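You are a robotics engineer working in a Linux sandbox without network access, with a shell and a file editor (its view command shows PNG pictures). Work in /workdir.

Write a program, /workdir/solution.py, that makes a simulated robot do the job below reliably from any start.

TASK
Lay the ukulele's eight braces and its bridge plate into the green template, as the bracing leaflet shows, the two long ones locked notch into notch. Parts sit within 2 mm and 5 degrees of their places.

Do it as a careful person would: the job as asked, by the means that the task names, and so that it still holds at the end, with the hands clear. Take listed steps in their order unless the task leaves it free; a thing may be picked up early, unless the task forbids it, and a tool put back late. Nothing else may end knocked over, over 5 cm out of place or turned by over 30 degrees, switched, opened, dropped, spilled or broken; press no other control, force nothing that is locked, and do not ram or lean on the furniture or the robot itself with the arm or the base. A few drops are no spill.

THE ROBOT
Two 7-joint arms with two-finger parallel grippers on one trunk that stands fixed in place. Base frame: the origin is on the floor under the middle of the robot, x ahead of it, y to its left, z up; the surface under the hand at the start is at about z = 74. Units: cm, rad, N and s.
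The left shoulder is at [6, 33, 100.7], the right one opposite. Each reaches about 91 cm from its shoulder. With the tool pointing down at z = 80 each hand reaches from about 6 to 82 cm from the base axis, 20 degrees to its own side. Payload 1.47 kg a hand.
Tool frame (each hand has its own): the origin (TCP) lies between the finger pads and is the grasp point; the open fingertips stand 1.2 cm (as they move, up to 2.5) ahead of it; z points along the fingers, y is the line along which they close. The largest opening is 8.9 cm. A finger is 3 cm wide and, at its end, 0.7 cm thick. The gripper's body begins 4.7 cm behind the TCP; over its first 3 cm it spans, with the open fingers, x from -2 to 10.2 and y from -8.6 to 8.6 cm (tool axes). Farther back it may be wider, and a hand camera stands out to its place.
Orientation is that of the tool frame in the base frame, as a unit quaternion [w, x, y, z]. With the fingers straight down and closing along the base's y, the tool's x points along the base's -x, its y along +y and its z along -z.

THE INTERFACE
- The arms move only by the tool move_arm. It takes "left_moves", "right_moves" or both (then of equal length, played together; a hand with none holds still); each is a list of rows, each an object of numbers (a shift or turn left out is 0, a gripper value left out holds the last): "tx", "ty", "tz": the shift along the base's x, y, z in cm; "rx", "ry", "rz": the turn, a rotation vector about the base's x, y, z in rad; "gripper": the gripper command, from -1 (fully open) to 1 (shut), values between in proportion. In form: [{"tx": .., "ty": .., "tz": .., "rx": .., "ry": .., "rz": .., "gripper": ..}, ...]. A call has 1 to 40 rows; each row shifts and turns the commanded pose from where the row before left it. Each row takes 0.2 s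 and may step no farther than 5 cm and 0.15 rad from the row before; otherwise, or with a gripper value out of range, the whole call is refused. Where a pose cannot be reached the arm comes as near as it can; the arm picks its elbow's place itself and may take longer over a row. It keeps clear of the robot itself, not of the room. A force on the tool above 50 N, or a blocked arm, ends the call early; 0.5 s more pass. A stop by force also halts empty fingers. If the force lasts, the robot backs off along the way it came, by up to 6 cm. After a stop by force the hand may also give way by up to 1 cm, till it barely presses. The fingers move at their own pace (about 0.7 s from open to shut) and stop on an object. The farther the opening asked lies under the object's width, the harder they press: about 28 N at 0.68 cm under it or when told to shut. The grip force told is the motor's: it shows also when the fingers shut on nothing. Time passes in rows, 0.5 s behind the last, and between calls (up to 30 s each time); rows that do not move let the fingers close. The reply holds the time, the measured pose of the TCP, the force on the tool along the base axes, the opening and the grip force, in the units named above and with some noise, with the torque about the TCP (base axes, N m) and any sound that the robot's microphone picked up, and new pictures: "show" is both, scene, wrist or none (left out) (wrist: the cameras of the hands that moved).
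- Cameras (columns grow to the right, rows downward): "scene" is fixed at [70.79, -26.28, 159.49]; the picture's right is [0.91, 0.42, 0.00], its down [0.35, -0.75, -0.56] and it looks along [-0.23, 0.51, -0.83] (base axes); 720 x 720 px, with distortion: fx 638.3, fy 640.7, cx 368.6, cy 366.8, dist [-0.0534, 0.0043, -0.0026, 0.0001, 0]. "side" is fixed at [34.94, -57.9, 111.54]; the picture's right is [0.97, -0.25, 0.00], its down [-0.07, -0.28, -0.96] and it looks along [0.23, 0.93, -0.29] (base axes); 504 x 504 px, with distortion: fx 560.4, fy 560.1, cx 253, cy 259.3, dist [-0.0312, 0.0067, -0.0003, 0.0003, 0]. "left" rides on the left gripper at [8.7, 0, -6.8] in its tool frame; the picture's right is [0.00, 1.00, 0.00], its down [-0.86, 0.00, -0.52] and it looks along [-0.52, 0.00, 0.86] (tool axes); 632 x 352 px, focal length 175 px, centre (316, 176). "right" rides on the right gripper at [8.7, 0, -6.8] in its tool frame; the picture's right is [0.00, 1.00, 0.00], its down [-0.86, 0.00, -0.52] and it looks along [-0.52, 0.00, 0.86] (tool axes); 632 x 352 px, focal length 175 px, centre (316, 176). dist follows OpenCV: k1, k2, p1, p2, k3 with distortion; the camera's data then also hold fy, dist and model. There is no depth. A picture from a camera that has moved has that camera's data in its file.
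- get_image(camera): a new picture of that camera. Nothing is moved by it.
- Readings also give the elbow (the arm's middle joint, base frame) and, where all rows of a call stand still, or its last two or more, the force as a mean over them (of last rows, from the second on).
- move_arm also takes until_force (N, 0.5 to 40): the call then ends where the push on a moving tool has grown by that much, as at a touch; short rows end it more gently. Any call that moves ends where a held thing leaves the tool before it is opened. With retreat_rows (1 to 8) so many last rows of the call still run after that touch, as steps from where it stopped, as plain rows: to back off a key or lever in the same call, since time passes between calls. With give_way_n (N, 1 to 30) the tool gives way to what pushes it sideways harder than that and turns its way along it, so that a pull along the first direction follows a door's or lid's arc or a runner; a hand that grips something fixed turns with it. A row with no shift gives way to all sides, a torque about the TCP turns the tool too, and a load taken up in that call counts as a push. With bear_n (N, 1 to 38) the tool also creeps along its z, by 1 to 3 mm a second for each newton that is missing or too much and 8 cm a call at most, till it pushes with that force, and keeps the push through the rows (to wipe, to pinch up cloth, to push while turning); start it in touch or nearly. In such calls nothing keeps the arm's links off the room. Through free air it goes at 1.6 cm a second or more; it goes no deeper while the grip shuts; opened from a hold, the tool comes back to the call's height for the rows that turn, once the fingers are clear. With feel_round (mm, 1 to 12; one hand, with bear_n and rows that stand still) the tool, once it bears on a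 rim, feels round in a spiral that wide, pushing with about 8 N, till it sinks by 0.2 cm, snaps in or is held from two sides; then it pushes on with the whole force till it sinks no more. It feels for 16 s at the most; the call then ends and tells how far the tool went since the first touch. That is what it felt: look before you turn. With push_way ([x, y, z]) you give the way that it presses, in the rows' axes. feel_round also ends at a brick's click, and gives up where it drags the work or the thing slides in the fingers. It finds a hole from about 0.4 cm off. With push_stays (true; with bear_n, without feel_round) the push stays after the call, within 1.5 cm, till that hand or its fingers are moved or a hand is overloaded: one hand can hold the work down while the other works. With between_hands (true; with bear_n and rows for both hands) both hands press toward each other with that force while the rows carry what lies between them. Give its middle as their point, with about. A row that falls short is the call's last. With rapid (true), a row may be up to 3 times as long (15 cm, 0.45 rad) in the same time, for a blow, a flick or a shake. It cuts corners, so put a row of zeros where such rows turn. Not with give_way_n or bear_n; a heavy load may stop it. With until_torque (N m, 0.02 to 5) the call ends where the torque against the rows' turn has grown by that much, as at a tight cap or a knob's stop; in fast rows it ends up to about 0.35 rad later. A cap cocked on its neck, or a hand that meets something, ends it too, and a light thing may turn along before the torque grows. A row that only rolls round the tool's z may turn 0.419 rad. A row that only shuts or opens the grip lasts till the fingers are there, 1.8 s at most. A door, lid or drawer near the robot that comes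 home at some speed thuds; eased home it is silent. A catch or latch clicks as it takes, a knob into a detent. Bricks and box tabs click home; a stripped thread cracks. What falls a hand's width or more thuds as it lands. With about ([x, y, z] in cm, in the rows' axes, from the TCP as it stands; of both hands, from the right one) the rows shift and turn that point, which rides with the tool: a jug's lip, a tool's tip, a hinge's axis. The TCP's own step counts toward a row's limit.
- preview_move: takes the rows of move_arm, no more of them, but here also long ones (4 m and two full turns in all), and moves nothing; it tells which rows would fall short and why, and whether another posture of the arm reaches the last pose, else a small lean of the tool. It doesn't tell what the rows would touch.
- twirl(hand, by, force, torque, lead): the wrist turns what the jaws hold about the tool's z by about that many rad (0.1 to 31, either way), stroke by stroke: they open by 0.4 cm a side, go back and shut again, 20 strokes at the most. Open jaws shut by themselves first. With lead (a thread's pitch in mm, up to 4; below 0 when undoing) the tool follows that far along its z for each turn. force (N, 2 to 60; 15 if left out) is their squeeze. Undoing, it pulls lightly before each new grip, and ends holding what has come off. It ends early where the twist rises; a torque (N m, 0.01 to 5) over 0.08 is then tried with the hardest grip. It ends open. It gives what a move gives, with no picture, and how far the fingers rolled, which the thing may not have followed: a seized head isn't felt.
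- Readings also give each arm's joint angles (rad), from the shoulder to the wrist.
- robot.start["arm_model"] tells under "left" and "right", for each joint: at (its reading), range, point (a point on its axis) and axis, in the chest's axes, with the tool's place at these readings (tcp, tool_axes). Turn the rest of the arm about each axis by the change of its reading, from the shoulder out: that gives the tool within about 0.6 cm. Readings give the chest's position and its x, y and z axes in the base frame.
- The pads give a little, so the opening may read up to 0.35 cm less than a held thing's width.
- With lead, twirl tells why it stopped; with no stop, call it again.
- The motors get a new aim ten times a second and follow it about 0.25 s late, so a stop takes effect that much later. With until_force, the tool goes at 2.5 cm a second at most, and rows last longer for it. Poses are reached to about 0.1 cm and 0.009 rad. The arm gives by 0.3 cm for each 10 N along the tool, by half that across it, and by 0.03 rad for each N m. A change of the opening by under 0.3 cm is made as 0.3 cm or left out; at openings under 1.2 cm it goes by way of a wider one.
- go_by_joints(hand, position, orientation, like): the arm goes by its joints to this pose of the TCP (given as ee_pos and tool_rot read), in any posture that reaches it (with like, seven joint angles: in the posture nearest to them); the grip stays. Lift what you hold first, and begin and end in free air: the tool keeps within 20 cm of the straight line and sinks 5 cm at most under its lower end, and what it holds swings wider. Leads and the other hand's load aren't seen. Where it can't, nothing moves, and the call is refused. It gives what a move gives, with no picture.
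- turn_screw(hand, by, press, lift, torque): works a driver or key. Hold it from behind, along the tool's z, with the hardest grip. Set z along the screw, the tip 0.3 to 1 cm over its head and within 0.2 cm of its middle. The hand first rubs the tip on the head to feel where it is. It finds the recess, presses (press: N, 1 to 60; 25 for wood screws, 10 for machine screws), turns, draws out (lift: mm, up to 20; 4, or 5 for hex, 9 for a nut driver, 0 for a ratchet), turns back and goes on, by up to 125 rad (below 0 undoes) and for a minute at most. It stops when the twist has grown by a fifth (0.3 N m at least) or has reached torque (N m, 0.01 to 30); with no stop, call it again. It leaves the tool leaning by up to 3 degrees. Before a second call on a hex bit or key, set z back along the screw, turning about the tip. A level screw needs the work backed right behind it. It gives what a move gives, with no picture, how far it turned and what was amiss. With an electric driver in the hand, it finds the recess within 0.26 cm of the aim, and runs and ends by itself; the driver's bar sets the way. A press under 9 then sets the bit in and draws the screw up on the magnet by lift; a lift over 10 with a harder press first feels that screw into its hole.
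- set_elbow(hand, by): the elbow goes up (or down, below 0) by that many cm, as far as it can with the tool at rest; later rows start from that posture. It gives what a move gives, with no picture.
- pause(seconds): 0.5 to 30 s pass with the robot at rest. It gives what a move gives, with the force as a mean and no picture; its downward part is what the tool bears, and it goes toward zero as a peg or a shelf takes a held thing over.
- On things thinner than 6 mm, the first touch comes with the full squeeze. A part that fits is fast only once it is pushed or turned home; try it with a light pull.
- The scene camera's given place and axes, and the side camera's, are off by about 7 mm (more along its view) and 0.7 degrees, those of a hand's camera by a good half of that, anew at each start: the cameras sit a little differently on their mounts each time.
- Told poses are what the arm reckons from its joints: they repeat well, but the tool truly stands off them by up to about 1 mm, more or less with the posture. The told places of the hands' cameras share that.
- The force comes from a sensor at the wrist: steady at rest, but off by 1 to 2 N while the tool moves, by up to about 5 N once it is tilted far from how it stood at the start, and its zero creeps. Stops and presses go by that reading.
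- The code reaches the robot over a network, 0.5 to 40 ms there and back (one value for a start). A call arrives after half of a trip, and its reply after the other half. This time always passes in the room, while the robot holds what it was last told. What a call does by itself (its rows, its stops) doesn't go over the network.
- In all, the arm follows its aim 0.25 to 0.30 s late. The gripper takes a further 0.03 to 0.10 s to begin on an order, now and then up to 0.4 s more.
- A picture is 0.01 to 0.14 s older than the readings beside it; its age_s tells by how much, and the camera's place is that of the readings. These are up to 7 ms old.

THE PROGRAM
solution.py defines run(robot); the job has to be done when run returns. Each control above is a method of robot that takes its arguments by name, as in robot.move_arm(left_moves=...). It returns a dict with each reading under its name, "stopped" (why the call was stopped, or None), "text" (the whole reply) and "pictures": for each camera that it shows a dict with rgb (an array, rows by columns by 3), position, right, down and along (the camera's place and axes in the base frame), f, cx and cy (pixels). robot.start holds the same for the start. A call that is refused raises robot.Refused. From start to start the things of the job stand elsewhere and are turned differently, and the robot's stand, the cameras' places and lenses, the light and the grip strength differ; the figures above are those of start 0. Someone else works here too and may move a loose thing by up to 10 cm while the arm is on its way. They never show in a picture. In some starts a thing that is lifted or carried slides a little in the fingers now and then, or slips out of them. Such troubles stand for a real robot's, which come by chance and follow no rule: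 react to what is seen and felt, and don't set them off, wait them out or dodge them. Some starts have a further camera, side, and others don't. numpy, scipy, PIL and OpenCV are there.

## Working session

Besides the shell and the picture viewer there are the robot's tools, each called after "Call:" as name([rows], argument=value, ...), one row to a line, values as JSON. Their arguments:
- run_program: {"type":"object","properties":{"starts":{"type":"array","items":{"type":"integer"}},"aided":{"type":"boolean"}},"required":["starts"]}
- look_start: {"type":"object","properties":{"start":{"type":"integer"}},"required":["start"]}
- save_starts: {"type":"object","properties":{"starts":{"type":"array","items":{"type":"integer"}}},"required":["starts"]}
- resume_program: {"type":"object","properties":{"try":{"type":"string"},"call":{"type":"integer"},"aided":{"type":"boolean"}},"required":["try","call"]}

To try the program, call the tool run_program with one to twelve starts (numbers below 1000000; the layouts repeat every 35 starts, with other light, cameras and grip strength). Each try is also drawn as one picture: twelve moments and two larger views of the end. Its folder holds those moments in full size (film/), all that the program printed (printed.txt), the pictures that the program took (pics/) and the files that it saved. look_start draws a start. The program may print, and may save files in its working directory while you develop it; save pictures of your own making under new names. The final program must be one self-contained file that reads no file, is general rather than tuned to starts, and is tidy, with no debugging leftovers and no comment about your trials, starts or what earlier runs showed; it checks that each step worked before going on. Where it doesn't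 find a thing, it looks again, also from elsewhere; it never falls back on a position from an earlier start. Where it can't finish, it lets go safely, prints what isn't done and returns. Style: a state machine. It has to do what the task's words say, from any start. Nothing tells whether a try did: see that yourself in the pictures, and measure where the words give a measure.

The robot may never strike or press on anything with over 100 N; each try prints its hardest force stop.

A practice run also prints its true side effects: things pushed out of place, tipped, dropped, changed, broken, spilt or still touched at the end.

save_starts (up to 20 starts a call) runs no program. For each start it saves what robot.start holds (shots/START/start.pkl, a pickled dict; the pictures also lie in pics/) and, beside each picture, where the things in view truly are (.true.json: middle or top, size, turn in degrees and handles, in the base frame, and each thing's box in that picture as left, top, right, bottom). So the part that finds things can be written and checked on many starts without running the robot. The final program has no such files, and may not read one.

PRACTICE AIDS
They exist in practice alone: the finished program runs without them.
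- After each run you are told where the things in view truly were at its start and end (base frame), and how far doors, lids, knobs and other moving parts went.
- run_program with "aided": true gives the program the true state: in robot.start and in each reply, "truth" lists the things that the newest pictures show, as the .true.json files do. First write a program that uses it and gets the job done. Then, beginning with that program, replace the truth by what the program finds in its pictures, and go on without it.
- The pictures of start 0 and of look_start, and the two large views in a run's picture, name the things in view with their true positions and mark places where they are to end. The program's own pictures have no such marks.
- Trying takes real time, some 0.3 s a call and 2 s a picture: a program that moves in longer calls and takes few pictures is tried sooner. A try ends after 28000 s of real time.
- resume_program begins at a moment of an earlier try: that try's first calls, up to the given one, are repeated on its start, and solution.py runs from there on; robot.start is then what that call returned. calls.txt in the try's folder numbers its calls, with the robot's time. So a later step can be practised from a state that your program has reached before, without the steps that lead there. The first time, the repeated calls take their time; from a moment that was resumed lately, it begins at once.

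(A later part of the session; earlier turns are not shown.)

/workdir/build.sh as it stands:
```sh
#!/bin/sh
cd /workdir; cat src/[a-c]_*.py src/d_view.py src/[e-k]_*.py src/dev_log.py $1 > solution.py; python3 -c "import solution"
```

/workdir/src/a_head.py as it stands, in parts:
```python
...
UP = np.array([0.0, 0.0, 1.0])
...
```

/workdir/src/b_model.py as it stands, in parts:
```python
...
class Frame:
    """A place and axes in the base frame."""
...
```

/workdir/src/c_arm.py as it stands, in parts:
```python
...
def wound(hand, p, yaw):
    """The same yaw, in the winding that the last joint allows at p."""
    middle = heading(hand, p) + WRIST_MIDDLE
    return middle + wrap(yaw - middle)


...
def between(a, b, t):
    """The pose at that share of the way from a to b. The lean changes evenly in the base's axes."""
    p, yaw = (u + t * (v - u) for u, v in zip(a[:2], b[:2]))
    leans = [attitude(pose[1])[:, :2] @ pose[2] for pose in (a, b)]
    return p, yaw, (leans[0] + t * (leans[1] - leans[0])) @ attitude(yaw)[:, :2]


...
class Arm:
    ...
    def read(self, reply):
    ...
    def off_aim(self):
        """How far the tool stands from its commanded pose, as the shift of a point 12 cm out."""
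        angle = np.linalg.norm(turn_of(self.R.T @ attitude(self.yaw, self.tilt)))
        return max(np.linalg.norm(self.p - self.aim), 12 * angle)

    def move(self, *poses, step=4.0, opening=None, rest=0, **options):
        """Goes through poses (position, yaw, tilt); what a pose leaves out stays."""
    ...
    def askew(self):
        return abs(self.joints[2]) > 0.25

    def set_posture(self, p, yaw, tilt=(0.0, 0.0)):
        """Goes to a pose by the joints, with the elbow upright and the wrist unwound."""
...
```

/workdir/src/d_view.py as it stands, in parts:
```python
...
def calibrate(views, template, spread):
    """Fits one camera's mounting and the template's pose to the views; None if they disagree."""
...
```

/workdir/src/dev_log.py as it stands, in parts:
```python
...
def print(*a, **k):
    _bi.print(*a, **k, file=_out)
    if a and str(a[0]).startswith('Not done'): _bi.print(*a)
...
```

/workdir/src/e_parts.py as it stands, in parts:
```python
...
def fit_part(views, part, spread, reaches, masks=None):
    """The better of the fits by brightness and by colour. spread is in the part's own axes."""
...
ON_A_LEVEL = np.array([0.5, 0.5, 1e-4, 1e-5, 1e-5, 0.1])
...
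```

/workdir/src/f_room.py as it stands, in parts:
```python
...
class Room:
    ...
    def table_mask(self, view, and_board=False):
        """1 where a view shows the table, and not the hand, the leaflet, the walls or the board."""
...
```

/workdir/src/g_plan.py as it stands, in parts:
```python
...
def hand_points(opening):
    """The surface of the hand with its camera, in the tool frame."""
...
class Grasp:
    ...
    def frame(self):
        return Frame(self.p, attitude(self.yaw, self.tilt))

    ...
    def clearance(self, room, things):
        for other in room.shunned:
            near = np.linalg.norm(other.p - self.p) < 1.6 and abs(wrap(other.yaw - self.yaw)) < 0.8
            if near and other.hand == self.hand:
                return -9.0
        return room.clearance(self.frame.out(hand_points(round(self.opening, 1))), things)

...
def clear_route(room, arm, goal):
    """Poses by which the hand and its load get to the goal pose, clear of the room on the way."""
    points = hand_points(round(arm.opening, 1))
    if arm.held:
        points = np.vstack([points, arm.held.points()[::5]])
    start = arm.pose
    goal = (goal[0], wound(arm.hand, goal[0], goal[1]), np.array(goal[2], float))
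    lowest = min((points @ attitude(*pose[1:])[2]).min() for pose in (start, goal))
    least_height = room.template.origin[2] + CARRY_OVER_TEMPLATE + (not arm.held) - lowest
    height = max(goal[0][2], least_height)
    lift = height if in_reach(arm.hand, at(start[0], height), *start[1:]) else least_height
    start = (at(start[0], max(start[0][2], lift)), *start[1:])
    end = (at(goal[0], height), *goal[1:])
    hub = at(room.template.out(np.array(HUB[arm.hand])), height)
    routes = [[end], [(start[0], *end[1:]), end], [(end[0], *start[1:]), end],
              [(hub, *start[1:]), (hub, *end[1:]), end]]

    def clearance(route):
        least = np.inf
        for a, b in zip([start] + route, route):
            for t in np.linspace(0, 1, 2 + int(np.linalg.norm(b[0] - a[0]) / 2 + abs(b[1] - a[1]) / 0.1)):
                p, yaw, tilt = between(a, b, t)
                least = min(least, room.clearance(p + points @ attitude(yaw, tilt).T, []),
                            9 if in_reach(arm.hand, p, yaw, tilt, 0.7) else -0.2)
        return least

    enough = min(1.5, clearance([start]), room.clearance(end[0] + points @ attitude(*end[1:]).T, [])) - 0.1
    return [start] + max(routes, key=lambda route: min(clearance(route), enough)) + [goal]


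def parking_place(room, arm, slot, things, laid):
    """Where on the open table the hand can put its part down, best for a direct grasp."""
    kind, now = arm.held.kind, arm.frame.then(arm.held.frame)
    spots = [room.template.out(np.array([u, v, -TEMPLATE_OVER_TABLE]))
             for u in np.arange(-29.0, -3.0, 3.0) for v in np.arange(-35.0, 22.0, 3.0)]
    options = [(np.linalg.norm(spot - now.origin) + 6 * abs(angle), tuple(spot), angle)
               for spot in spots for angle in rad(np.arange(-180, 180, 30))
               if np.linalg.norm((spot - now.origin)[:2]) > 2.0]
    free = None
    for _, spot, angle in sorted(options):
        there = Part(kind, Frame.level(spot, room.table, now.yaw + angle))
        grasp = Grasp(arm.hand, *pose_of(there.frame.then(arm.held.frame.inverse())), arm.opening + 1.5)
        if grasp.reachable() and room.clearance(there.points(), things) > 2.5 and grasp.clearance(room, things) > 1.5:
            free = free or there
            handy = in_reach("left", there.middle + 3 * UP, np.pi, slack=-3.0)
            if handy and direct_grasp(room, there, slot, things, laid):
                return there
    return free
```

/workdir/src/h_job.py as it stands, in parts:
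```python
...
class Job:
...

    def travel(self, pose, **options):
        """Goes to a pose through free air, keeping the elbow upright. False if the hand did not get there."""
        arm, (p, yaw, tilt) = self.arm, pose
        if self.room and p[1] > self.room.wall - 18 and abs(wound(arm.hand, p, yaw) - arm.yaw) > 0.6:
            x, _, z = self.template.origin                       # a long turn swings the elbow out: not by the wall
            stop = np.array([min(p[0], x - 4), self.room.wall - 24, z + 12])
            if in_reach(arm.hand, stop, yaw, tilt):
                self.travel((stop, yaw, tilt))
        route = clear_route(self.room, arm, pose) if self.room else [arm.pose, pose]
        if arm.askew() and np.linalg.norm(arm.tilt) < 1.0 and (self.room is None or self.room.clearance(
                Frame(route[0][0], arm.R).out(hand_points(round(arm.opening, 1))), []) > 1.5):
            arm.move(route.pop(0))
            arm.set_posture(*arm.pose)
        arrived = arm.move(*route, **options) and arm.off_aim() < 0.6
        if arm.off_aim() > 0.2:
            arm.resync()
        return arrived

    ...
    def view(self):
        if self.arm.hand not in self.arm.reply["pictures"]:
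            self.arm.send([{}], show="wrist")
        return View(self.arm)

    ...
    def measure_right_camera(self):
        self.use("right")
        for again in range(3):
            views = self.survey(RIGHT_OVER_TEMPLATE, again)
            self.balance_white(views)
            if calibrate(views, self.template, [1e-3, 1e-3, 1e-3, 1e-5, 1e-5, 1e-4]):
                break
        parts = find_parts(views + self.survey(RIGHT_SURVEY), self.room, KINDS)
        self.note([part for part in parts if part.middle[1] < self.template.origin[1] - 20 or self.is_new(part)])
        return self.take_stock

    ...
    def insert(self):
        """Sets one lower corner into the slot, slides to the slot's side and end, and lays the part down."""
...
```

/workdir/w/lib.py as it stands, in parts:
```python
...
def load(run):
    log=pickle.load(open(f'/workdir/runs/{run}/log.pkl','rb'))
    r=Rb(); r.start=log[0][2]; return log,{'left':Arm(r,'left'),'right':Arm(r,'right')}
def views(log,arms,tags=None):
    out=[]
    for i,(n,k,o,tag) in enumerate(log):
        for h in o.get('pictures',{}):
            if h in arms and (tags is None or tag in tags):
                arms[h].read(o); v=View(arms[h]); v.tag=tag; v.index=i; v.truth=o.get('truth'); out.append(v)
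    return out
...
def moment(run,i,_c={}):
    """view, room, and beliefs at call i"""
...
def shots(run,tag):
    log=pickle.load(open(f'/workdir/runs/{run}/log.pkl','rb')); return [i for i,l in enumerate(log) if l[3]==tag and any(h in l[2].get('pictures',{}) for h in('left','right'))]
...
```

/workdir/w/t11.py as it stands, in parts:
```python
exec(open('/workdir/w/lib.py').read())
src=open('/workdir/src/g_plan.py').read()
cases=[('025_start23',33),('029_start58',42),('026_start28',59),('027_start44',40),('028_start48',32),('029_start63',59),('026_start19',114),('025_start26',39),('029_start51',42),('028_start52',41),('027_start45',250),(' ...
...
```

View /workdir/w/v.png

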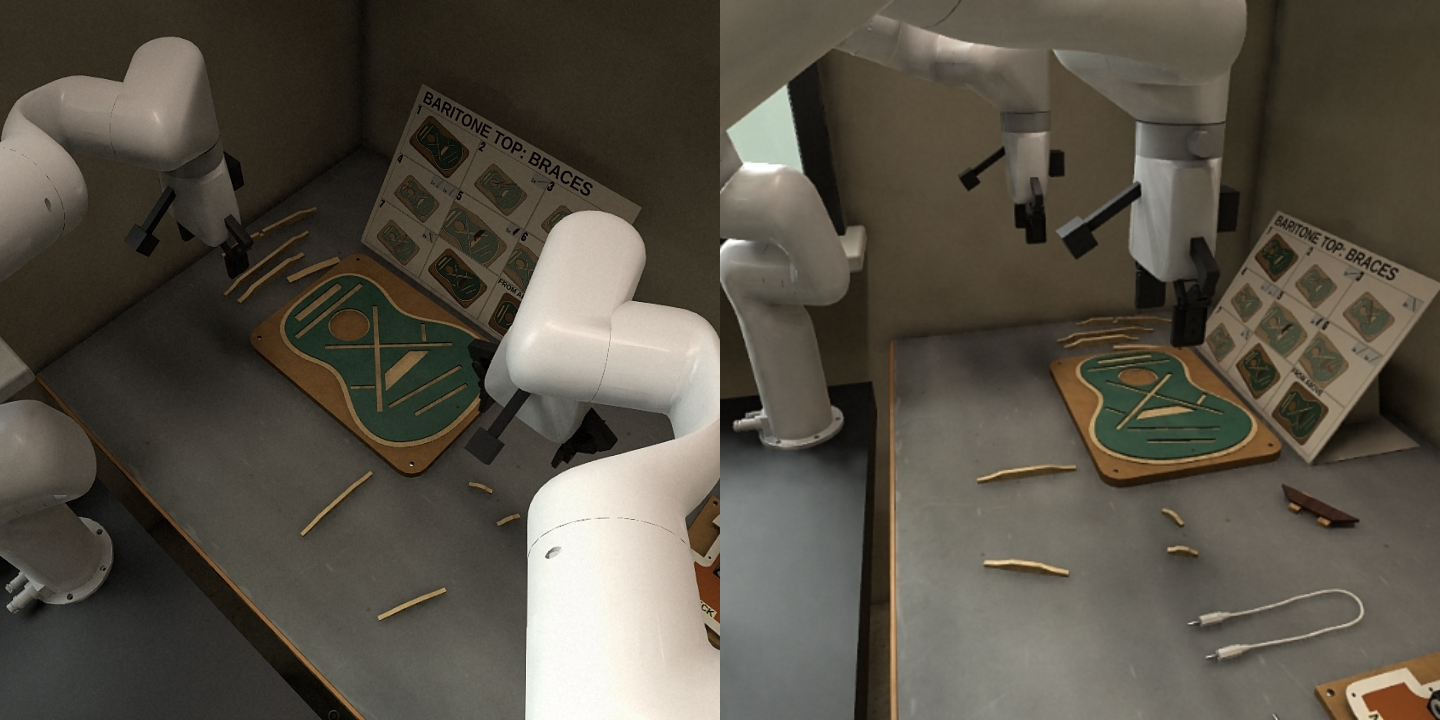

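```bash
cd /workdir && cat > w/t42.py <<'E'
import pickle,sys,glob,numpy as np
sys.path.insert(0,'w'); from fk import fk
rows=pickle.load(open('w/elbows.pkl','rb'))
print(len(rows),len({r[5] for r in rows}))
best={}
for r in rows:
    if r[5] not in best or r[0]>best[r[5]][0]: best[r[5]]=r
for r in sorted(best.values(),key=lambda r:-r[0])[:25]: print(r)
print()
best={}
for r in rows:
    if r[5] not in best or abs(r[3])>abs(best[r[5]][3]): best[r[5]]=r
for r in sorted(best.values(),key=lambda r:-abs(r[3]))[:25]: print(r)
E
python3 w/t42.py
```

```text
11953 41
(46.99, -1.79, 125.81, -0.506, 0.906, '046_start152', 0, '', [35.92, 29.1, 109.18], False)
(46.5, -1.7, 126.1, -0.496, 0.888, '044_start34', 0, '', [36.17, 28.83, 109.09], False)
(45.91, -1.51, 126.41, -0.583, 0.85, '044_start15', 2, 'get_ready', [38.49, 33.29, 109.16], False)
(45.91, -1.51, 126.41, -0.583, 0.85, '045_start15', 2, 'get_ready', [38.49, 33.29, 109.16], False)
(45.39, 10.98, 127.29, 1.948, -1.56, '035_start205', 288, 'hand_over', [41.53, 8.25, 92.02], False)
(45.38, -2.0, 126.59, -0.464, 0.836, '046_start149', 0, '', [36.44, 28.55, 109.05], False)
(44.7, 26.8, 118.61, 0.035, -0.52, '045_start46', 90, 'take', [60.78, 62.31, 76.81], False)
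(44.6, 30.6, 112.8, 0.077, -0.457, '044_start100', 60, 'take', [68.43, 60.19, 76.99], False)
(44.6, 30.62, 112.7, 0.073, -0.456, '035_start100', 62, 'take', [68.51, 60.27, 77.09], False)
(44.51, 26.6, 118.8, 0.028, -0.515, '046_start151', 98, 'take', [60.48, 62.24, 76.88], False)
(44.39, 30.71, 112.72, 0.047, -0.443, '035_start135', 54, 'take', [68.43, 60.42, 77.09], False)
(44.2, 30.42, 113.62, 0.03, -0.436, '045_start13', 72, 'take', [67.5, 60.11, 76.91], False)
(44.2, 29.5, 115.1, -0.051, -0.433, '046_start147', 40, 'take', [65.04, 62.81, 77.02], False)
(43.89, 5.39, 128.4, -1.171, 1.058, '046_start145', 46, 'set_aside', [45.31, 40.22, 87.74], True)
(43.71, 15.9, 126.69, -2.604, 2.135, '044_start13', 45, 'set_aside', [47.27, 53.34, 77.61], False)
(43.58, 31.1, 112.68, -0.049, -0.387, '035_start170', 60, 'take', [68.45, 60.55, 77.07], False)
(43.41, 27.31, 118.71, 0.183, -0.492, '046_start148', 64, 'take', [64.21, 53.95, 76.98], False)
(43.32, 15.49, 126.91, -2.613, 2.124, '044_start16', 55, 'set_aside', [45.48, 51.47, 77.19], False)
(42.91, 26.6, 119.81, 0.155, -0.487, '045_start18', 79, 'take', [62.56, 54.02, 77.04], False)
(42.71, 19.4, 125.4, 0.159, -0.675, '044_start21', 49, 'find_notch', [52.78, 60.44, 82.9], False)
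(42.69, 26.01, 120.5, -0.131, -0.421, '044_start32', 38, 'take', [57.15, 63.14, 77.09], False)
(42.41, 30.28, 115.19, -0.054, -0.358, '046_start141', 42, 'take', [66.89, 58.35, 77.07], False)
(42.21, 22.19, 123.9, 0.185, -0.571, '045_start20', 135, 'examine', [58.74, 55.94, 83.53], False)
(41.85, 28.4, 118.11, 0.197, -0.421, '046_start140', 79, 'approach', [72.66, 45.83, 81.47], False)
(41.8, 25.69, 121.21, 0.077, -0.438, '046_start143', 75, 'take', [60.46, 53.99, 76.98], False)

(34.4, 10.72, 130.1, -3.051, 2.758, '044_start13', 42, 'set_aside', [47.23, 45.41, 88.11], False)
(43.32, 15.49, 126.91, -2.613, 2.124, '044_start16', 55, 'set_aside', [45.48, 51.47, 77.19], False)
(45.39, 10.98, 127.29, 1.948, -1.56, '035_start205', 288, 'hand_over', [41.53, 8.25, 92.02], False)
(38.02, 21.6, 125.59, 1.225, -0.62, '044_start20', 167, 'set_aside', [41.39, 1.05, 81.83], False)
(43.89, 5.39, 128.4, -1.171, 1.058, '046_start145', 46, 'set_aside', [45.31, 40.22, 87.74], True)
(22.9, 11.42, 128.18, 1.127, -1.63, '046_start142', 0, '', [48.18, 44.16, 106.32], False)
(37.2, 22.79, 124.91, 1.061, -0.515, '046_start152', 270, 'set_aside', [45.55, 1.38, 81.76], False)
(24.4, 10.1, 128.92, 1.03, -1.525, '046_start141', 0, '', [47.34, 44.93, 108.16], False)
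(34.11, 25.21, 123.4, 1.028, -0.293, '045_start72', 281, 'align', [46.59, 2.23, 82.02], False)
(25.21, 8.51, 129.28, 0.941, -1.332, '045_start46', 0, '', [45.75, 44.9, 98.22], False)
(24.33, 23.59, 123.1, -0.929, 0.672, '044_start100', 34, 'approach', [58.56, 52.55, 82.88], False)
(24.29, 23.71, 122.99, -0.925, 0.672, '035_start100', 36, 'approach', [58.59, 52.51, 82.87], False)
(27.4, 25.01, 122.92, -0.906, 0.497, '045_start52', 39, 'approach', [54.05, 58.21, 81.24], False)
(33.7, 12.2, 129.8, -0.901, 0.611, '046_start144', 54, 'approach', [44.92, 44.78, 82.53], False)
(24.99, 23.59, 123.3, -0.895, 0.641, '035_start135', 28, 'approach', [58.66, 52.59, 82.92], False)
(32.3, 16.1, 128.7, 0.866, -0.342, '044_start21', 262, 'align', [43.91, 11.12, 82.1], False)
(30.3, 16.51, 128.41, -0.815, 0.609, '041_start100', 125, 'approach', [55.9, 40.78, 92.08], False)
(33.67, 13.4, 129.5, -0.812, 0.443, '045_start13', 41, 'set_aside', [44.97, 49.65, 82.4], False)
(19.2, 1.8, 126.7, 0.808, -1.007, '044_start10', 0, '', [42.38, 32.51, 102.14], False)
(29.39, 16.01, 128.5, -0.808, 0.707, '046_start140', 211, 'approach', [56.17, 35.63, 91.9], False)
(27.41, 7.7, 129.91, 0.789, -1.169, '045_start41', 0, '', [45.85, 45.49, 99.4], False)
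(18.7, 1.51, 126.41, 0.773, -1.021, '046_start154', 0, '', [41.66, 33.33, 103.94], False)
(27.11, 7.12, 129.89, 0.745, -1.126, '044_start6', 0, '', [46.05, 44.59, 103.06], False)
(32.1, 22.49, 125.48, 0.742, -0.164, '046_start151', 161, 'examine', [54.81, 7.45, 88.91], False)
(30.31, 29.89, 118.32, 0.724, -0.033, '045_start18', 301, 'approach', [59.66, 2.84, 81.51], False)
```

```bash
cd /workdir && cat src/d_view.py src/f_room.py; cat w/t31.py w/lib.py
```

```text
# ---------------------------------------------------------------- pictures

def sample(image, pixels):
    pixels = np.asarray(pixels, np.float32)
    return cv2.remap(image, pixels[..., 0], pixels[..., 1], cv2.INTER_LINEAR, borderMode=cv2.BORDER_CONSTANT)


class View:
    """A picture of a hand's camera, with the pose that it was taken from."""

    def __init__(self, arm):
        picture = arm.reply["pictures"][arm.hand]
        self.arm = arm
        self.raw = np.asarray(picture["rgb"])
        self.f = picture["f"]
        self.centre = np.array([picture["cx"], picture["cy"]]) - 0.5
        u, _, vt = np.linalg.svd(np.stack([picture["right"], picture["down"], picture["along"]], 1))
        self.told = Frame(np.array(picture["position"], float), u @ vt)
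        self.tool = arm.frame
        self.clear = self.past_fingers(arm.opening)

    @property
    def camera(self):
        return self.told.nudged(self.arm.camera_error)

    @property
    def rgb(self):
        gains = self.arm.white_balance
        return np.minimum(self.raw.astype(np.float32) * gains, 255 * gains.min())

    def project(self, points, camera=None):
        q = (camera or self.camera).into(points)
        return self.f * q[..., :2] / np.maximum(q[..., 2:], 0.05) + self.centre

    def past_fingers(self, opening):
        """1 where the hand itself is not in the way."""
        clear = np.ones(self.raw.shape[:2], np.uint8)
        tip, half = tip_ahead(opening), opening / 2
        pieces = (
            [(1.6, half, tip), (1.6, half + 0.8, tip), (1.7, half, tip - 4.5), (1.7, half + 1.0, tip - 4.5)],
            [(1.7, half, tip - 1.1), (1.7, half + 1.5, tip - 1.1), (2.1, half, tip - 4.5), (2.1, half + 2, tip - 4.2)],
            [(2.1, half + 2.0, tip - 3.6), (2.1, half, tip - 3.6), (2.1, 0.5, -4.7), (2.1, 5.6 + 0.4 * half, -4.7)])
        for side in (-1, 1):
            for piece in pieces:
                points = np.array([(x * sign, y * side, z) for x, y, z in piece for sign in (-1, 1)])
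                hull = cv2.convexHull(self.project(self.tool.out(points)).round().astype(np.int32))
                cv2.fillConvexPoly(clear, hull, 0)
        clear[305:] = 0
        clear[[0, -1]] = clear[:, [0, -1]] = 0
        return cv2.erode(clear, np.ones((5, 5), np.uint8)).astype(np.float32)

    def covered(self, points):
        """1 where the convex body with these corners covers the picture."""
        q = self.camera.into(points)
        near, far = q[q[:, 2] < 1.0], q[q[:, 2] >= 1.0]
        cuts = [a + (far - a) * ((1.0 - a[2]) / (far[:, 2:] - a[2])) for a in near]
        mask = np.zeros(self.clear.shape, np.uint8)
        if len(far):
            pixels = self.project(self.camera.out(np.vstack([far, *cuts])))
            cv2.fillConvexPoly(mask, cv2.convexHull(pixels.round().astype(np.int32)), 1)
        return mask

    def without(self, parts):
        """The same view, less what these parts hide."""
        view = copy(self)
        for part in parts:
            view.clear = view.clear * (1 - cv2.dilate(self.covered(part.points()), np.ones((7, 7), np.uint8)))
        return view

    def sees(self, pixels):
        return sample(self.clear, pixels) > 0.99


class Plan:
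    """A grid on a level plane, onto which views are laid."""

    def __init__(self, x0, x1, y0, y1, z, cell):
        self.corner, self.cell = np.array([x0, y0]), cell
        self.points = flat(np.stack(np.meshgrid(np.arange(x0, x1, cell), np.arange(y0, y1, cell)), -1), z)

    def place(self, pixels):
        return self.corner + np.asarray(pixels) * self.cell

    def paint(self, views):
        """Colours from the nearest view that sees each cell, and where any does."""
        colours = np.zeros(self.points.shape, np.float32)
        nearest = np.full(self.points.shape[:2], np.inf)
        for view in views:
            pixels = view.project(self.points)
            way = self.points - view.camera.origin
            cost = np.linalg.norm(way, axis=-1) + np.linalg.norm(way[..., :2], axis=-1)
            better = view.sees(pixels) & (cost < nearest)
            colours[better] = sample(view.rgb, pixels)[better]
            nearest[better] = cost[better]
        return colours, np.isfinite(nearest)


def hues(rgb):
    """Red over green and green over blue, as logarithms: both 0 on the grey table."""
    r, g, b = np.moveaxis(np.log(rgb + 6.0), -1, 0)
    return r - g, g - b


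def edge_steps(image, pixels, normals, reach):
    """Where along each normal the image falls most steeply, and by how much."""
    t = np.arange(-reach - 1, reach + 1.01, 0.25)
    along = normals[:, ::-1] * [-1, 1]
    lines = pixels[:, None] + t[None, :, None] * normals[:, None]
    profile = sum(sample(image, lines + s * along[:, None]) for s in (-0.7, 0, 0.7)) / 3
    fall, t = profile[:, :-4] - profile[:, 4:], t[2:-2]
    best = np.argmax(fall[:, 2:-2], 1) + 2
    steepest = fall[np.arange(len(pixels)), best]
    weight = np.clip(fall - 0.4 * steepest[:, None], 0, None) * (np.abs(t - t[best][:, None]) <= 1.5)
    return (weight * t).sum(1) / (weight.sum(1) + 1e-9), steepest


def picture_normals(view, points, normals, tangents):
    """Pixels of edge points, the edges' normals in the picture, and pixels per cm along these."""
    pixels = view.project(points)
    along = view.project(points + 0.01 * tangents) - pixels
    across = (view.project(points + 0.01 * normals) - pixels) / 0.01
    n = along[:, ::-1] * [1, -1] / (np.linalg.norm(along, axis=1)[:, None] + 1e-12)
    scale = np.sum(n * across, 1)
    return pixels, n * np.where(scale < 0, -1, 1)[:, None], np.abs(scale)


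def solve(residuals, x, spread, tolerance, rounds=3):
    """Robust least squares, with each unknown held near 0 by its spread."""
    for _ in range(rounds):
        r = residuals(x)
        jacobian = np.stack([(residuals(x + 1e-5 * e) - r) / 1e-5 for e in np.eye(len(x))], 1)
        weight = 1 / (tolerance ** 2 + r ** 2)
        x = x - np.linalg.solve(jacobian.T @ (jacobian * weight[:, None]) + np.diag(spread ** -2.0),
                                jacobian.T @ (weight * r) + x / spread ** 2)
    return x


# ---------------------------------------------------------------- finding the template

def find_template(view, z, yaws=rad(np.arange(-180, 180, 2.0))):
    """Rough pose of the template, by the pattern of its slots, at the height it seems to have; None if unseen."""
    plans, best = [Plan(20, 100, -30, 70, z + off, 0.25) for off in (-1.6, -0.8, 0.0, 0.8, 1.6)], (0.15, None)
    greens = [(np.clip(-hues(colours)[0], -0.4, 0.7) * seen).astype(np.float32)
              for colours, seen in (plan.paint([view]) for plan in plans)]
    for yaw in yaws:
        slots = np.zeros((145, 145), np.uint8)
        for slot in SLOTS:
            corners = slot.corners() @ about_z(yaw)[:2, :2].T / plans[0].cell + 72
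            cv2.fillConvexPoly(slots, (corners * 16).round().astype(np.int32), 1, shift=4)
        around = cv2.dilate(slots, np.ones((5, 5), np.uint8)) - slots
        pattern = (around / around.sum() - slots / slots.sum()).astype(np.float32)
        for plan, green in zip(plans, greens):
            _, score, _, (column, row) = cv2.minMaxLoc(cv2.matchTemplate(green, pattern, cv2.TM_CCORR))
            if score > best[0]:
                best = (score, Frame(plan.points[row + 72, column + 72].copy(), about_z(yaw)))
    return best[1]


def slot_edges(view, template, slots, reach):
    """The edges of the slots' pale floors in a view: template points, pixels found, normals."""
    points, normals, spans = [], [], []
    for slot in slots:
        corners = slot.corners()
        p, n = rim(corners, 0.2, 0.15)
        alone = np.all([outside(other.corners(), p) > 0.45 for other in SLOTS if other is not slot], 0)
        points.append(p[alone])
        normals.append(n[alone])
        spans.append(np.ptp(corners @ n[alone].T, axis=0))
    p, n, span = flat(np.vstack(points)), flat(np.vstack(normals)), np.concatenate(spans)
    way = p - template.into(view.camera.origin)
    slope = np.sum(way * n, 1) / -way[:, 2]
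    p[slope > 0, 2] = -0.33                      # on a far side the floor ends at the wall's foot
    pixels, m, scale = picture_normals(view, template.out(p), n @ template.axes.T, np.cross(UP, n) @ template.axes.T)
    offset, step = edge_steps(view.rgb[..., 0], pixels, m, reach)
    found = view.sees(pixels[None])[0] & (step > 8) & ((span - 0.33 * np.abs(slope)) * scale > 2.5)
    found &= np.linalg.norm(way[:, :2], axis=1) < -1.6 * way[:, 2]
    return p[found], (pixels + offset[:, None] * m)[found], m[found]


def fit_template(view, template, slots, spread, reaches):
    """The template as it appears in one view, and the edge points that agree with it."""
    x = np.zeros(7)
    for reach in reaches:
        p, q, m = slot_edges(view, template.nudged(x[:6]), slots, reach)

        def residuals(x):
            return np.sum((view.project(template.nudged(x[:6]).out(p)) - q) * m, 1) + x[6]

        x = solve(residuals, x, np.r_[spread, 0.3], reach / 4)
    good = np.abs(residuals(x)) < 0.7
    return template.nudged(x[:6]), (p[good], q[good], m[good])


def calibrate(views, template, spread):
    """Fits one camera's mounting and the template's pose to the views; None if they disagree."""
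    arm, edges = views[0].arm, []
    for view in views:
        rough = find_template(view, template.origin[2], template.yaw + rad(np.arange(-4, 4.1)))
        if rough is not None:
            found = fit_template(view, rough, SLOTS, [0.3, 0.3, 0.5, 0.02, 0.02, 0.02], (3, 3, 2, 2, 1.5))[1]
            if len(found[0]) > 150:
                edges.append((view, *found))
    if 2 * len(edges) < len(views):
        return None

    def residuals(x):
        frame = template.nudged(x[6:12])
        return np.concatenate([np.sum((view.project(frame.out(p), view.told.nudged(x[:6])) - q) * m, 1)
                               for view, p, q, m in edges]) + x[12]

    x = np.zeros(13)
    for tolerance in (5.0, 1.0):
        x = solve(residuals, x, np.r_[[0.5] * 3, [0.012] * 3, spread, 0.3], tolerance)
    if np.median(np.abs(residuals(x))) > 0.7:
        return None
    arm.camera_error = x[:6]
    return template.nudged(x[6:12])


# ---------------------------------------------------------------- the room

LEAFLET = (12.4, 21.0, 26.5)   # how far its top leans back, half its width, its height


def find_leaflet(views, template, z):
    """The middle of the leaflet's foot, by the contrast along its white border; None if unseen."""
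    back, half, height = LEAFLET
    rise = np.array([back, 0.0, height]) / np.hypot(back, height)
    border = [(np.array([0.0, y, 0.0]), rise, np.array([-1.0, 0, 0])) for y in np.linspace(1 - half, half - 1, 8)]
    for side, s in product((np.array([0.0, -1, 0]), np.array([0.0, 1, 0])), np.linspace(0.7, 12.0, 8)):
        border.append((s * rise + half * side, -side, side))
    whites = [np.log(view.rgb.min(-1) + 6) for view in views]
    colourful = [np.log(view.rgb.max(-1) + 6) - white for view, white in zip(views, whites)]

    def search(feet, yaws, gap):
        marks = np.vstack([[p + gap * inward, p + gap * outward, p + 1.2 * outward] for p, inward, outward in border])
        places, best = feet.points.reshape(-1, 1, 3), (0.05, None)
        for yaw in yaws:
            total = weight = 0.0
            for view, white, colour in zip(views, whites, colourful):
                pixels = view.project(places + marks @ about_z(yaw).T)
                shape = (len(places), len(border), 3)
                seen = view.sees(pixels).reshape(shape).all(-1)
                grey = sample(colour, pixels).reshape(shape).max(-1) < 0.2
                values = sample(white, pixels).reshape(shape)
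                total = total + np.clip(values[..., 0] - values[..., 1:].max(-1), -0.3, 0.3) * seen * grey
                weight = weight + seen
            foot, right, left = (total / np.maximum(weight, 1)).reshape(-1, 3, 8).mean(2).T
            score = (foot + right + left + np.minimum(right, left)) / 4
            if score.max() > best[0]:
                best = (score.max(), Frame(places[score.argmax(), 0], about_z(yaw)))
        return best[1]

    x, y, _ = template.origin
    rough = search(Plan(x + 12, x + 22, y - 20, y + 15, z, 0.4), rad(np.arange(-4, 4.1, 2)), 0.5)
    if rough is None:
        return None
    x, y, _ = rough.origin
    return search(Plan(x - 1, x + 1, y - 1, y + 1, z, 0.1), rough.yaw + rad(np.arange(-2, 2.1, 0.5)), 0.2) or rough


def find_wall(view, template, z):
    """The y at which the grey table ends at the wall; None if the view does not show it."""
    x, y, _ = template.origin
    plan = Plan(x - 25, x + 25, y + 20, y + 50, z, 0.25)
    colours, seen = plan.paint([view])
    rows = np.flatnonzero(seen.mean(1) > 0.7)
    warm = np.array([np.percentile(sum(hues(colours[row][seen[row]])), 20) for row in rows])
    steps = [np.median(warm[i:i + 12]) + warm[i] - np.median(warm[i - 12:i]) - warm[i - 1]
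             for i in range(12, len(warm) - 5)]
    if not steps or max(steps) < 0.1:
        return None
    return float(plan.place([0, rows[12 + int(np.argmax(steps))]])[1])


@dataclass
class Room:
    """The fixed things round the job."""
    template: Frame
    wall: float                # y of the table's edge at the wall on the left
    leaflet: Frame
    shunned: tuple = ()        # grasps that did not work
    sunk: float = 0.0          # how far fingertips that feel their way may be planned below the board's top

    @property
    def table(self):
        return self.template.origin[2] - TEMPLATE_OVER_TABLE

    def table_mask(self, view, and_board=False):
        """1 where a view shows the table, and not the hand, the leaflet, the walls or the board."""
        u0, u1, v0, v1, radius = BOARD
        ring = np.array([unit(a) for a in rad(np.arange(0, 360, 15) + 0.01)])
        ring = ring * (radius + 0.1) + np.where(ring > 0, [u1 - radius, v1 - radius], [u0 + radius, v0 + radius])
        board = np.vstack([flat(ring, z - TEMPLATE_OVER_TABLE) for z in (0.0, BOARD_OVER_TABLE)])
        back, half, height = LEAFLET
        leaflet = np.array([(x, y, z) for x, z in ((-0.3, 0), (back, height + 0.5), (back + 8, 0))
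                            for y in (-half - 0.4, half + 0.4)])
        table = np.array([(x, y, self.table) for x in (22.0, 96.0) for y in (self.wall - 90, self.wall - 0.2)])
        hidden = view.covered(self.leaflet.out(leaflet))
        if not and_board:
            hidden |= view.covered(self.template.out(board))
        return view.clear * view.covered(table) * (1 - hidden)

    def floor_under(self, points):
        """The least height at which anything can lie at these places."""
        u, v, _ = self.template.into(points).T
        edge = np.interp(np.abs(np.arctan2(u, v)), rad(np.arange(0, 181, 10)), TEMPLATE_EDGE)
        on_board = outside_board(self.template, points) < -0.3
        on_soundboard = np.hypot(u, v) < edge + BAND
        return self.table + np.where(on_soundboard, TEMPLATE_OVER_TABLE - SLOT_DEPTH, BOARD_OVER_TABLE * on_board)

    def clearance(self, points, things):
        """The least distance of the points from the board, the wall, the leaflet and the things."""
        beside, over = outside_board(self.template, points), points[..., 2] - self.table + self.sunk
        x, y, z = np.moveaxis(self.leaflet.into(points), -1, 0)
        back, half, height = LEAFLET
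        face = (z * back - x * height) / np.hypot(back, height)
        gaps = [np.maximum(beside, over - BOARD_OVER_TABLE),
                np.maximum(beside + 0.6, over - TEMPLATE_OVER_TABLE),
                self.wall + 0.35 - points[..., 1],
                np.maximum(np.maximum(face, np.abs(y) - half), z - height) - np.minimum(0.15 + 0.04 * z, 0.4)]
        return float(min(gap.min() for gap in gaps + [thing.distance(points) for thing in things]))


exec(open('/workdir/w/lib.py').read())
run=sys.argv[1]
log,A=load(run); S=pickle.load(open(f'/workdir/runs/{run}/snap.pkl','rb')); e=S[max(S)]
print(e['cam'],e['template'][0])
T=Frame(*e['template'])
A['right'].white_balance=e['cam']['right'][1]
V=[v for v in views(log[:60],{'right':A['right']},('measure_right_camera',)) if 'show' in log[v.index][1] and 'right_moves' in log[v.index][1]]
for idx in ([0],[1],[0,1],[0,1,2,3]):
    A['right'].camera_error=np.zeros(6)
    ok=calibrate([V[i] for i in idx],T,[1e-3,1e-3,1e-3,1e-5,1e-5,1e-4]); a=A['right'].camera_error
    print(idx,bool(ok),a[:3],np.degrees(a[3:]))
for v in V: print(v.index,v.tool.origin,np.degrees(yaw_and_tilt(v.tool.axes)[0]),log[v.index][2]['pictures']['right'].get('age_s'))
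import sys,time,pickle,glob,os
sys.path.insert(0,'/workdir/w')
exec(''.join(open(f).read() for f in sorted(glob.glob('/workdir/src/[a-k]_*.py')) if not f.endswith('dev_log.py')))
np.set_printoptions(linewidth=200,precision=3,suppress=True)
class Rb: pass
def load(run):
    log=pickle.load(open(f'/workdir/runs/{run}/log.pkl','rb'))
    r=Rb(); r.start=log[0][2]; return log,{'left':Arm(r,'left'),'right':Arm(r,'right')}
def views(log,arms,tags=None):
    out=[]
    for i,(n,k,o,tag) in enumerate(log):
        for h in o.get('pictures',{}):
            if h in arms and (tags is None or tag in tags):
                arms[h].read(o); v=View(arms[h]); v.tag=tag; v.index=i; v.truth=o.get('truth'); out.append(v)
    return out
def montage(ims,cols,path='/workdir/w/a.png'):
    H=max(i.shape[0] for i in ims);W=max(i.shape[1] for i in ims)
    ims=[np.pad(np.clip(i,0,255).astype(np.uint8),((0,H-i.shape[0]),(0,W-i.shape[1]),(0,0))) for i in ims]
    while len(ims)%cols: ims.append(ims[0]*0)
    cv2.imwrite(path,np.vstack([np.hstack(ims[i:i+cols]) for i in range(0,len(ims),cols)])[:,:,::-1])
KN={k.name:k for k in (LOWER,UPPER,NECK,TRANSVERSE,PLATE,LONG_TONE,SHORT_TONE,FINGER,REST)}
KN.update({k+n:postures(v)[i] for k,v in list(KN.items()) if v is not PLATE for i,n in((1,' lying'),(2,' inverted'))})
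def moment(run,i,_c={}):
    """view, room, and beliefs at call i"""
    if run not in _c: _c.clear(); _c[run]=(load(run),pickle.load(open(f'/workdir/runs/{run}/snap.pkl','rb')))
    (log,A),S=_c[run]; s=S[i]; m=Rb(); pt=lambda p: p and Part(KN[p[0]],Frame(*p[1]))
    for h,a in A.items(): a.camera_error,a.white_balance=S[max(S)]['cam'][h]; a.read(log[i][2])
    hs=[h for h in log[i][2].get('pictures',{}) if h in A]; m.view=View(A[hs[0]]) if hs else None
    e=S[max(S)]; m.room=Room(Frame(*e['template']),e['room'][0],Frame(*e['room'][1])); m.part,m.held=pt(s['part']),pt(s['held'])
    m.seat=s['seat'] and Frame(*s['seat']); m.slot=None if s['slot'] is None else SLOTS[s['slot']]; m.loose=[pt(p) for p in s['loose']]; m.laid={SLOTS[k]:pt(p) for k,p in s['laid'].items()}; m.rest=pt(s.get('rest')); m.reply=log[i][2]; m.log=log
    return m
def shots(run,tag):
    log=pickle.load(open(f'/workdir/runs/{run}/log.pkl','rb')); return [i for i,l in enumerate(log) if l[3]==tag and any(h in l[2].get('pictures',{}) for h in('left','right'))]
def draw(v,parts,k=3,pad=25,gain=1.2):
    im=cv2.resize(np.clip(v.rgb*gain*(.6+.4*v.clear[...,None]),0,255).astype(np.uint8),None,fx=k,fy=k,interpolation=cv2.INTER_CUBIC); Q=[]
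    for p,c in zip(parts,[(255,0,0),(0,80,255),(255,0,255)]*9):
        q=outline(v,p,p.kind is not PLATE)[1]; Q.append(q)
        for a in q: cv2.circle(im,tuple(((a+.5)*k).astype(int)),0,c,-1)
    Q=np.vstack(Q); lo=np.clip(Q.min(0)-pad,0,None); hi=Q.max(0)+pad
    return im[int(lo[1]*k):int(hi[1]*k),int(lo[0]*k):int(hi[0]*k)]
```

```bash
cd /workdir && cat > w/t43.py <<'E'
exec(open('/workdir/w/lib.py').read())
from multiprocessing import Pool
def one(run):
    log,A=load(run); S=pickle.load(open(f'/workdir/runs/{run}/snap.pkl','rb')); e=S[max(S)]
    T=Frame(*e['template'])
    A['right'].white_balance=e['cam']['right'][1]
    V=[v for v in views(log[:70],{'right':A['right']},('measure_right_camera',)) if 'show' in log[v.index][1] and 'right_moves' in log[v.index][1]]
    errs=[]
    fixed=[1e-3,1e-3,1e-3,1e-5,1e-5,1e-4]; free=[.1,.1,.1,1e-5,1e-5,2e-3]
    for idx,sp in (([0,1],fixed),([0,1,2,3],fixed),([0,1],free),([0,1,2,3],free)):
        A['right'].camera_error=np.zeros(6)
        ok=calibrate([V[i] for i in idx],T,sp); errs.append((bool(ok),A['right'].camera_error.copy()))
    out=[]
    for i in shots(run,'approach'):
        if 'right' not in log[i][2]['pictures']: continue
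        m=moment(run,i)
        if m.part is None or m.part.kind.toppled: continue
        k=m.part.kind; c=m.part.frame.out(UP*k.height/2)
        TT=[t for t in m.reply.get('truth',[]) if t['name']==k.name]
        if not TT: continue
        t=min(TT,key=lambda t:np.linalg.norm(c-t['centre']))
        if np.linalg.norm(c-t['centre'])>2 or t['centre'][2]>75.2: continue
        row=[]
        for ok,err in errs:
            m.view.arm.camera_error=err
            f=fit_part([m.view],m.part,ON_A_LEVEL,(8,5,3,2),[m.room.table_mask(m.view)])
            row.append(((t['centre']-f.frame.out(UP*k.height/2))@f.frame.axes)[:2])
        out.append(row)
    return run,errs,out
runs=[os.path.basename(d) for d in sorted(glob.glob('/workdir/runs/04[4-6]_*'))]
with Pool(4) as p: R=p.map(one,runs)
pickle.dump(R,open('/workdir/w/t43.pkl','wb'))
allr=[]
for run,errs,out in R:
    print(run,[int(e[0]) for e in errs],'d',*[np.round(np.abs(e[1][:3]-errs[0][1][:3]).max(),2) for e in errs[1:]],*[np.round(r,2).ravel() for r in out[:2]])
    allr+=out
a=np.array(allr); print(a.shape,np.sqrt((a**2).mean(0)),np.abs(a).max(0))
E
nproc; time python3 w/t43.py
```

```text
2
044_start10 [1, 1, 1, 1] d 0.07 0.28 0.25 [ 0.34 -0.08  0.31 -0.1   0.15 -0.08  0.14 -0.11]
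044_start100 [1, 1, 1, 1] d 0.18 0.13 0.26 [ 0.44 -0.    0.33 -0.02  0.35 -0.02  0.26 -0.04]
044_start13 [1, 1, 1, 1] d 0.18 0.21 0.32 [ 0.22 -0.02  0.15  0.02  0.13 -0.08  0.08 -0.09]
044_start15 [1, 0, 1, 1] d 0.79 0.04 0.32 [ 0.18  0.    0.19 -0.44  0.34  0.05  0.31 -0.  ]
044_start16 [1, 1, 1, 1] d 0.3 0.5 0.55 [0.46 0.03 0.34 0.09 0.14 0.03 0.1  0.06] [-0.05 -0.31 -0.06 -0.37  0.16 -0.29  0.14 -0.33]
044_start20 [1, 1, 1, 1] d 0.02 0.05 0.08 [0.12 0.2  0.1  0.18 0.16 0.14 0.15 0.13] [-0.12  0.08 -0.1   0.11 -0.15  0.13 -0.15  0.15]
044_start21 [1, 1, 1, 1] d 0.07 0.22 0.22
044_start23 [1, 1, 1, 1] d 0.07 0.16 0.22 [0.28 0.19 0.25 0.23 0.16 0.21 0.13 0.23] [ 0.22 -0.16  0.24 -0.12  0.19 -0.04  0.2  -0.01]
044_start24 [1, 1, 1, 1] d 0.01 0.06 0.07 [0.05 0.13 0.04 0.13 0.06 0.08 0.06 0.07]
044_start32 [1, 1, 1, 1] d 0.19 0.45 0.47 [-0.25  0.1  -0.49  0.02 -0.26  0.14 -0.27  0.13]
044_start34 [1, 1, 1, 1] d 0.07 0.16 0.14 [0.17 0.15 0.14 0.14 0.03 0.16 0.06 0.17] [-0.06  0.13 -0.06  0.17 -0.04  0.28 -0.02  0.25]
044_start6 [1, 1, 1, 1] d 0.17 0.17 0.28 [0.29 0.2  0.21 0.23 0.17 0.19 0.11 0.22] [ 0.02 -0.04  0.05 -0.06  0.1  -0.04  0.14 -0.04]
045_start13 [1, 1, 1, 1] d 0.05 0.11 0.11 [ 0.22 -0.07  0.2  -0.05  0.18 -0.09  0.16 -0.09]
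045_start15 [1, 1, 1, 1] d 0.02 0.07 0.06 [ 0.22 -0.03  0.22 -0.03  0.18 -0.    0.16  0.01]
045_start18 [1, 1, 1, 1] d 0.1 0.18 0.22 [0.32 0.17 0.28 0.22 0.14 0.16 0.13 0.16] [ 0.1   0.05  0.05  0.1  -0.14  0.04 -0.19  0.05]
045_start20 [1, 1, 1, 1] d 0.01 0.02 0.04 [0.12 0.15 0.11 0.14 0.14 0.12 0.12 0.11] [-0.14  0.15 -0.13  0.16 -0.16  0.17 -0.15  0.19]
045_start27 [1, 1, 1, 1] d 0.15 0.24 0.3 [-0.05 -0.02 -0.03 -0.04  0.03  0.02  0.04  0.02] [ 0.08 -0.    0.08 -0.03  0.16 -0.01  0.16 -0.01]
045_start41 [1, 1, 1, 1] d 0.04 0.08 0.05 [ 0.18 -0.17  0.17 -0.19  0.14 -0.15  0.13 -0.16] [-0.16 -0.05 -0.14 -0.03 -0.12 -0.08 -0.1  -0.06]
045_start46 [1, 1, 1, 1] d 0.07 0.35 0.34
045_start52 [1, 1, 1, 1] d 0.06 0.08 0.13 [-0.12  0.   -0.09 -0.03 -0.07  0.01 -0.04 -0.  ]
045_start59 [1, 1, 1, 1] d 0.04 0.07 0.04 [-0.14  0.1  -0.16  0.11 -0.08  0.16 -0.07  0.14]
045_start72 [1, 1, 1, 1] d 0.04 0.23 0.2 [ 0.01  0.27 -0.01  0.28  0.03  0.08  0.06  0.09] [ 0.1   0.19  0.08  0.2   0.15 -0.    0.19  0.02]
046_start140 [1, 1, 1, 1] d 0.02 0.09 0.07 [-0.02  0.1  -0.02  0.09  0.05  0.08  0.01  0.08] [-0.33 -0.01 -0.3  -0.01 -0.21  0.05 -0.35  0.  ]
046_start141 [1, 1, 1, 1] d 0.05 0.12 0.09 [ 0.21 -0.1   0.2  -0.13  0.13 -0.1   0.12 -0.15] [ 0.02  0.06  0.05  0.04  0.03  0.    0.07 -0.02]
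046_start142 [1, 1, 1, 1] d 0.14 0.17 0.22 [-0.14 -0.16 -0.12 -0.08 -0.1  -0.04 -0.07  0.02] [ 0.13  0.06  0.13 -0.02  0.12 -0.07  0.1  -0.13]
046_start143 [1, 1, 1, 1] d 0.07 0.02 0.05 [0.12 0.12 0.16 0.15 0.13 0.07 0.14 0.05]
046_start144 [1, 1, 1, 1] d 0.12 0.46 0.45 [0.36 0.06 0.34 0.13 0.08 0.04 0.09 0.01]
046_start145 [1, 1, 1, 1] d 0.08 0.22 0.23 [-0.11 -0.24 -0.08 -0.28  0.03 -0.19  0.05 -0.18]
046_start147 [1, 1, 1, 1] d 0.1 0.2 0.25
046_start148 [1, 1, 1, 1] d 0.11 0.2 0.21 [ 0.08 -0.16  0.03 -0.16 -0.05 -0.13 -0.06 -0.13] [-0.09  0.19 -0.09  0.12 -0.11  0.03 -0.11  0.02]
046_start149 [1, 1, 1, 1] d 0.21 0.63 0.68 [ 0.52 -0.19  0.67 -0.08  0.32 -0.08  0.32 -0.08] [ 0.15 -0.07  0.15 -0.13  0.37 -0.08  0.38 -0.09]
046_start151 [1, 1, 1, 1] d 0.09 0.14 0.14
046_start152 [1, 1, 1, 1] d 0.1 0.08 0.13 [-0.12  0.1  -0.11  0.05 -0.15  0.04 -0.15 -0.02]
046_start154 [1, 1, 1, 1] d 0.17 0.52 0.54 [ 0.   -0.24  0.08 -0.14  0.    0.16  0.01  0.14] [ 0.09 -0.18  0.16 -0.08  0.09  0.22  0.1   0.2 ]
(50, 4, 2) [[0.2   0.177]
 [0.2   0.177]
 [0.155 0.122]
 [0.154 0.124]] [[0.517 0.798]
 [0.67  0.669]
 [0.369 0.291]
 [0.377 0.327]]
real	0m46.613s
user	1m21.709s
sys	0m9.686s
```

```bash
cd /workdir && sed -i 's/for idx,sp in ((\[0,1\],fixed).*/for idx,sp in (([0,1],free),([0,1],[.04,.04,.04,1e-5,1e-5,1e-3]),([0,1],[.3,.3,.3,1e-5,1e-5,4e-3]),([0,1],[.1,.1,.1,2e-3,2e-3,2e-3])):/' w/t43.py && python3 w/t43.py | tail -5
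```

```text
 [0.15  0.121]
 [0.155 0.119]] [[0.369 0.291]
 [0.442 0.298]
 [0.381 0.417]
 [0.366 0.278]]
```

```bash
cd /workdir && cp -r src src_bak9 && python3 - <<'E'
p='src/h_job.py'; s=open(p).read()
s=s.replace("calibrate(views, self.template, [1e-3, 1e-3, 1e-3, 1e-5, 1e-5, 1e-4]):","calibrate(views, self.template, [0.1, 0.1, 0.1, 1e-5, 1e-5, 2e-3]):      # the arms differ a little")
old=s[s.index("        route = clear_route(self.room, arm, pose) if self.room"):s.index("        if arm.off_aim() > 0.2:")]
new='''        route = clear_route(self.room, arm, pose) if self.room else [arm.pose, (p, wound(arm.hand, p, yaw), tilt)]
        *first, last = [route[:1]] * arm.askew() + legs(route)
        arrived = all(map(self.go_and_straighten, first)) and arm.move(*last, **options) and arm.off_aim() < 0.6
'''
s=s.replace(old,new)
s=s.replace('''    def travel(self, pose, **options):''','''    def go_and_straighten(self, leg):
        """Goes along a leg of a route, and there sets the elbow upright if there is room. False if it was stopped."""
        arm = self.arm
        if not arm.move(*leg) and arm.reply["stopped"]:
            return False
        points = arm.frame.out(hand_points(round(arm.opening, 1)))
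        if arm.askew() and np.linalg.norm(arm.tilt) < 1.0 and (not self.room or self.room.clearance(points, []) > 1.5):
            arm.set_posture(*arm.pose)
        return True

    def travel(self, pose, **options):''')
open(p,'w').write(s)
p='src/g_plan.py'; s=open(p).read()
s=s.replace('''def parking_place(''','''def legs(route):
    """The route, cut within its long turns: the elbow drifts sideways while the hand turns."""
    result = [route[:1]]
    for a, b in zip(route, route[1:]):
        for share in np.linspace(0, 1, 2 + int(abs(b[1] - a[1]) / 2.0))[1:-1]:
            result[-1].append(between(a, b, share))
            result.append([])
        result[-1].append(b)
    return result


def parking_place(''')
open(p,'w').write(s)
p='src/c_arm.py'; s=open(p).read()
s=s.replace("return abs(self.joints[2]) > 0.25","return bool(abs(self.joints[2]) > 0.25)")
open(p,'w').write(s)
E
diff -r src_bak9 src; ./build.sh
```

```text
diff -r src_bak9/c_arm.py src/c_arm.py
195c195
<         return abs(self.joints[2]) > 0.25
---
>         return bool(abs(self.joints[2]) > 0.25)
diff -r src_bak9/g_plan.py src/g_plan.py
387a388,398
> def legs(route):
>     """The route, cut within its long turns: the elbow drifts sideways while the hand turns."""
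>     result = [route[:1]]
>     for a, b in zip(route, route[1:]):
>         for share in np.linspace(0, 1, 2 + int(abs(b[1] - a[1]) / 2.0))[1:-1]:
>             result[-1].append(between(a, b, share))
>             result.append([])
>         result[-1].append(b)
>     return result
> 
> 
diff -r src_bak9/h_job.py src/h_job.py
123a124,133
>     def go_and_straighten(self, leg):
>         """Goes along a leg of a route, and there sets the elbow upright if there is room. False if it was stopped."""
>         arm = self.arm
>         if not arm.move(*leg) and arm.reply["stopped"]:
>             return False
>         points = arm.frame.out(hand_points(round(arm.opening, 1)))
>         if arm.askew() and np.linalg.norm(arm.tilt) < 1.0 and (not self.room or self.room.clearance(points, []) > 1.5):
>             arm.set_posture(*arm.pose)
>         return True
> 
132,137c142,144
<         route = clear_route(self.room, arm, pose) if self.room else [arm.pose, pose]
<         if arm.askew() and np.linalg.norm(arm.tilt) < 1.0 and (self.room is None or self.room.clearance(
<                 Frame(route[0][0], arm.R).out(hand_points(round(arm.opening, 1))), []) > 1.5):
<             arm.move(route.pop(0))
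<             arm.set_posture(*arm.pose)
<         arrived = arm.move(*route, **options) and arm.off_aim() < 0.6
---
>         route = clear_route(self.room, arm, pose) if self.room else [arm.pose, (p, wound(arm.hand, p, yaw), tilt)]
>         *first, last = [route[:1]] * arm.askew() + legs(route)
>         arrived = all(map(self.go_and_straighten, first)) and arm.move(*last, **options) and arm.off_aim() < 0.6
245c252
<             if calibrate(views, self.template, [1e-3, 1e-3, 1e-3, 1e-5, 1e-5, 1e-4]):
---
>             if calibrate(views, self.template, [0.1, 0.1, 0.1, 1e-5, 1e-5, 2e-3]):      # the arms differ a little
```

```bash
cd /workdir && python3 - <<'E'
p='src/h_job.py'; s=open(p).read()
old=s[s.index("        points = arm.frame.out(hand_points(round(arm.opening, 1)))\n        if arm.askew()"):s.index("            arm.set_posture(*arm.pose)\n        return True")]
s=s.replace(old,'''        roomy = self.room is None or self.room.clearance(arm.frame.out(hand_and_load(arm)), []) > 1.5
        if arm.askew() and roomy and np.linalg.norm(arm.tilt) < 1.0:
''')
open(p,'w').write(s)
p='src/g_plan.py'; s=open(p).read()
s=s.replace('''    points = hand_points(round(arm.opening, 1))
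    if arm.held:
        points = np.vstack([points, arm.held.points()[::5]])
    start = arm.pose
''','''    points, start = hand_and_load(arm), arm.pose
''')
s=s.replace('''@dataclass
class Grasp:''','''def hand_and_load(arm):
    points = hand_points(round(arm.opening, 1))
    return np.vstack([points, arm.held.points()[::5]]) if arm.held else points


@dataclass
class Grasp:''')
open(p,'w').write(s)
E
./build.sh
```

```text
(no output)
```

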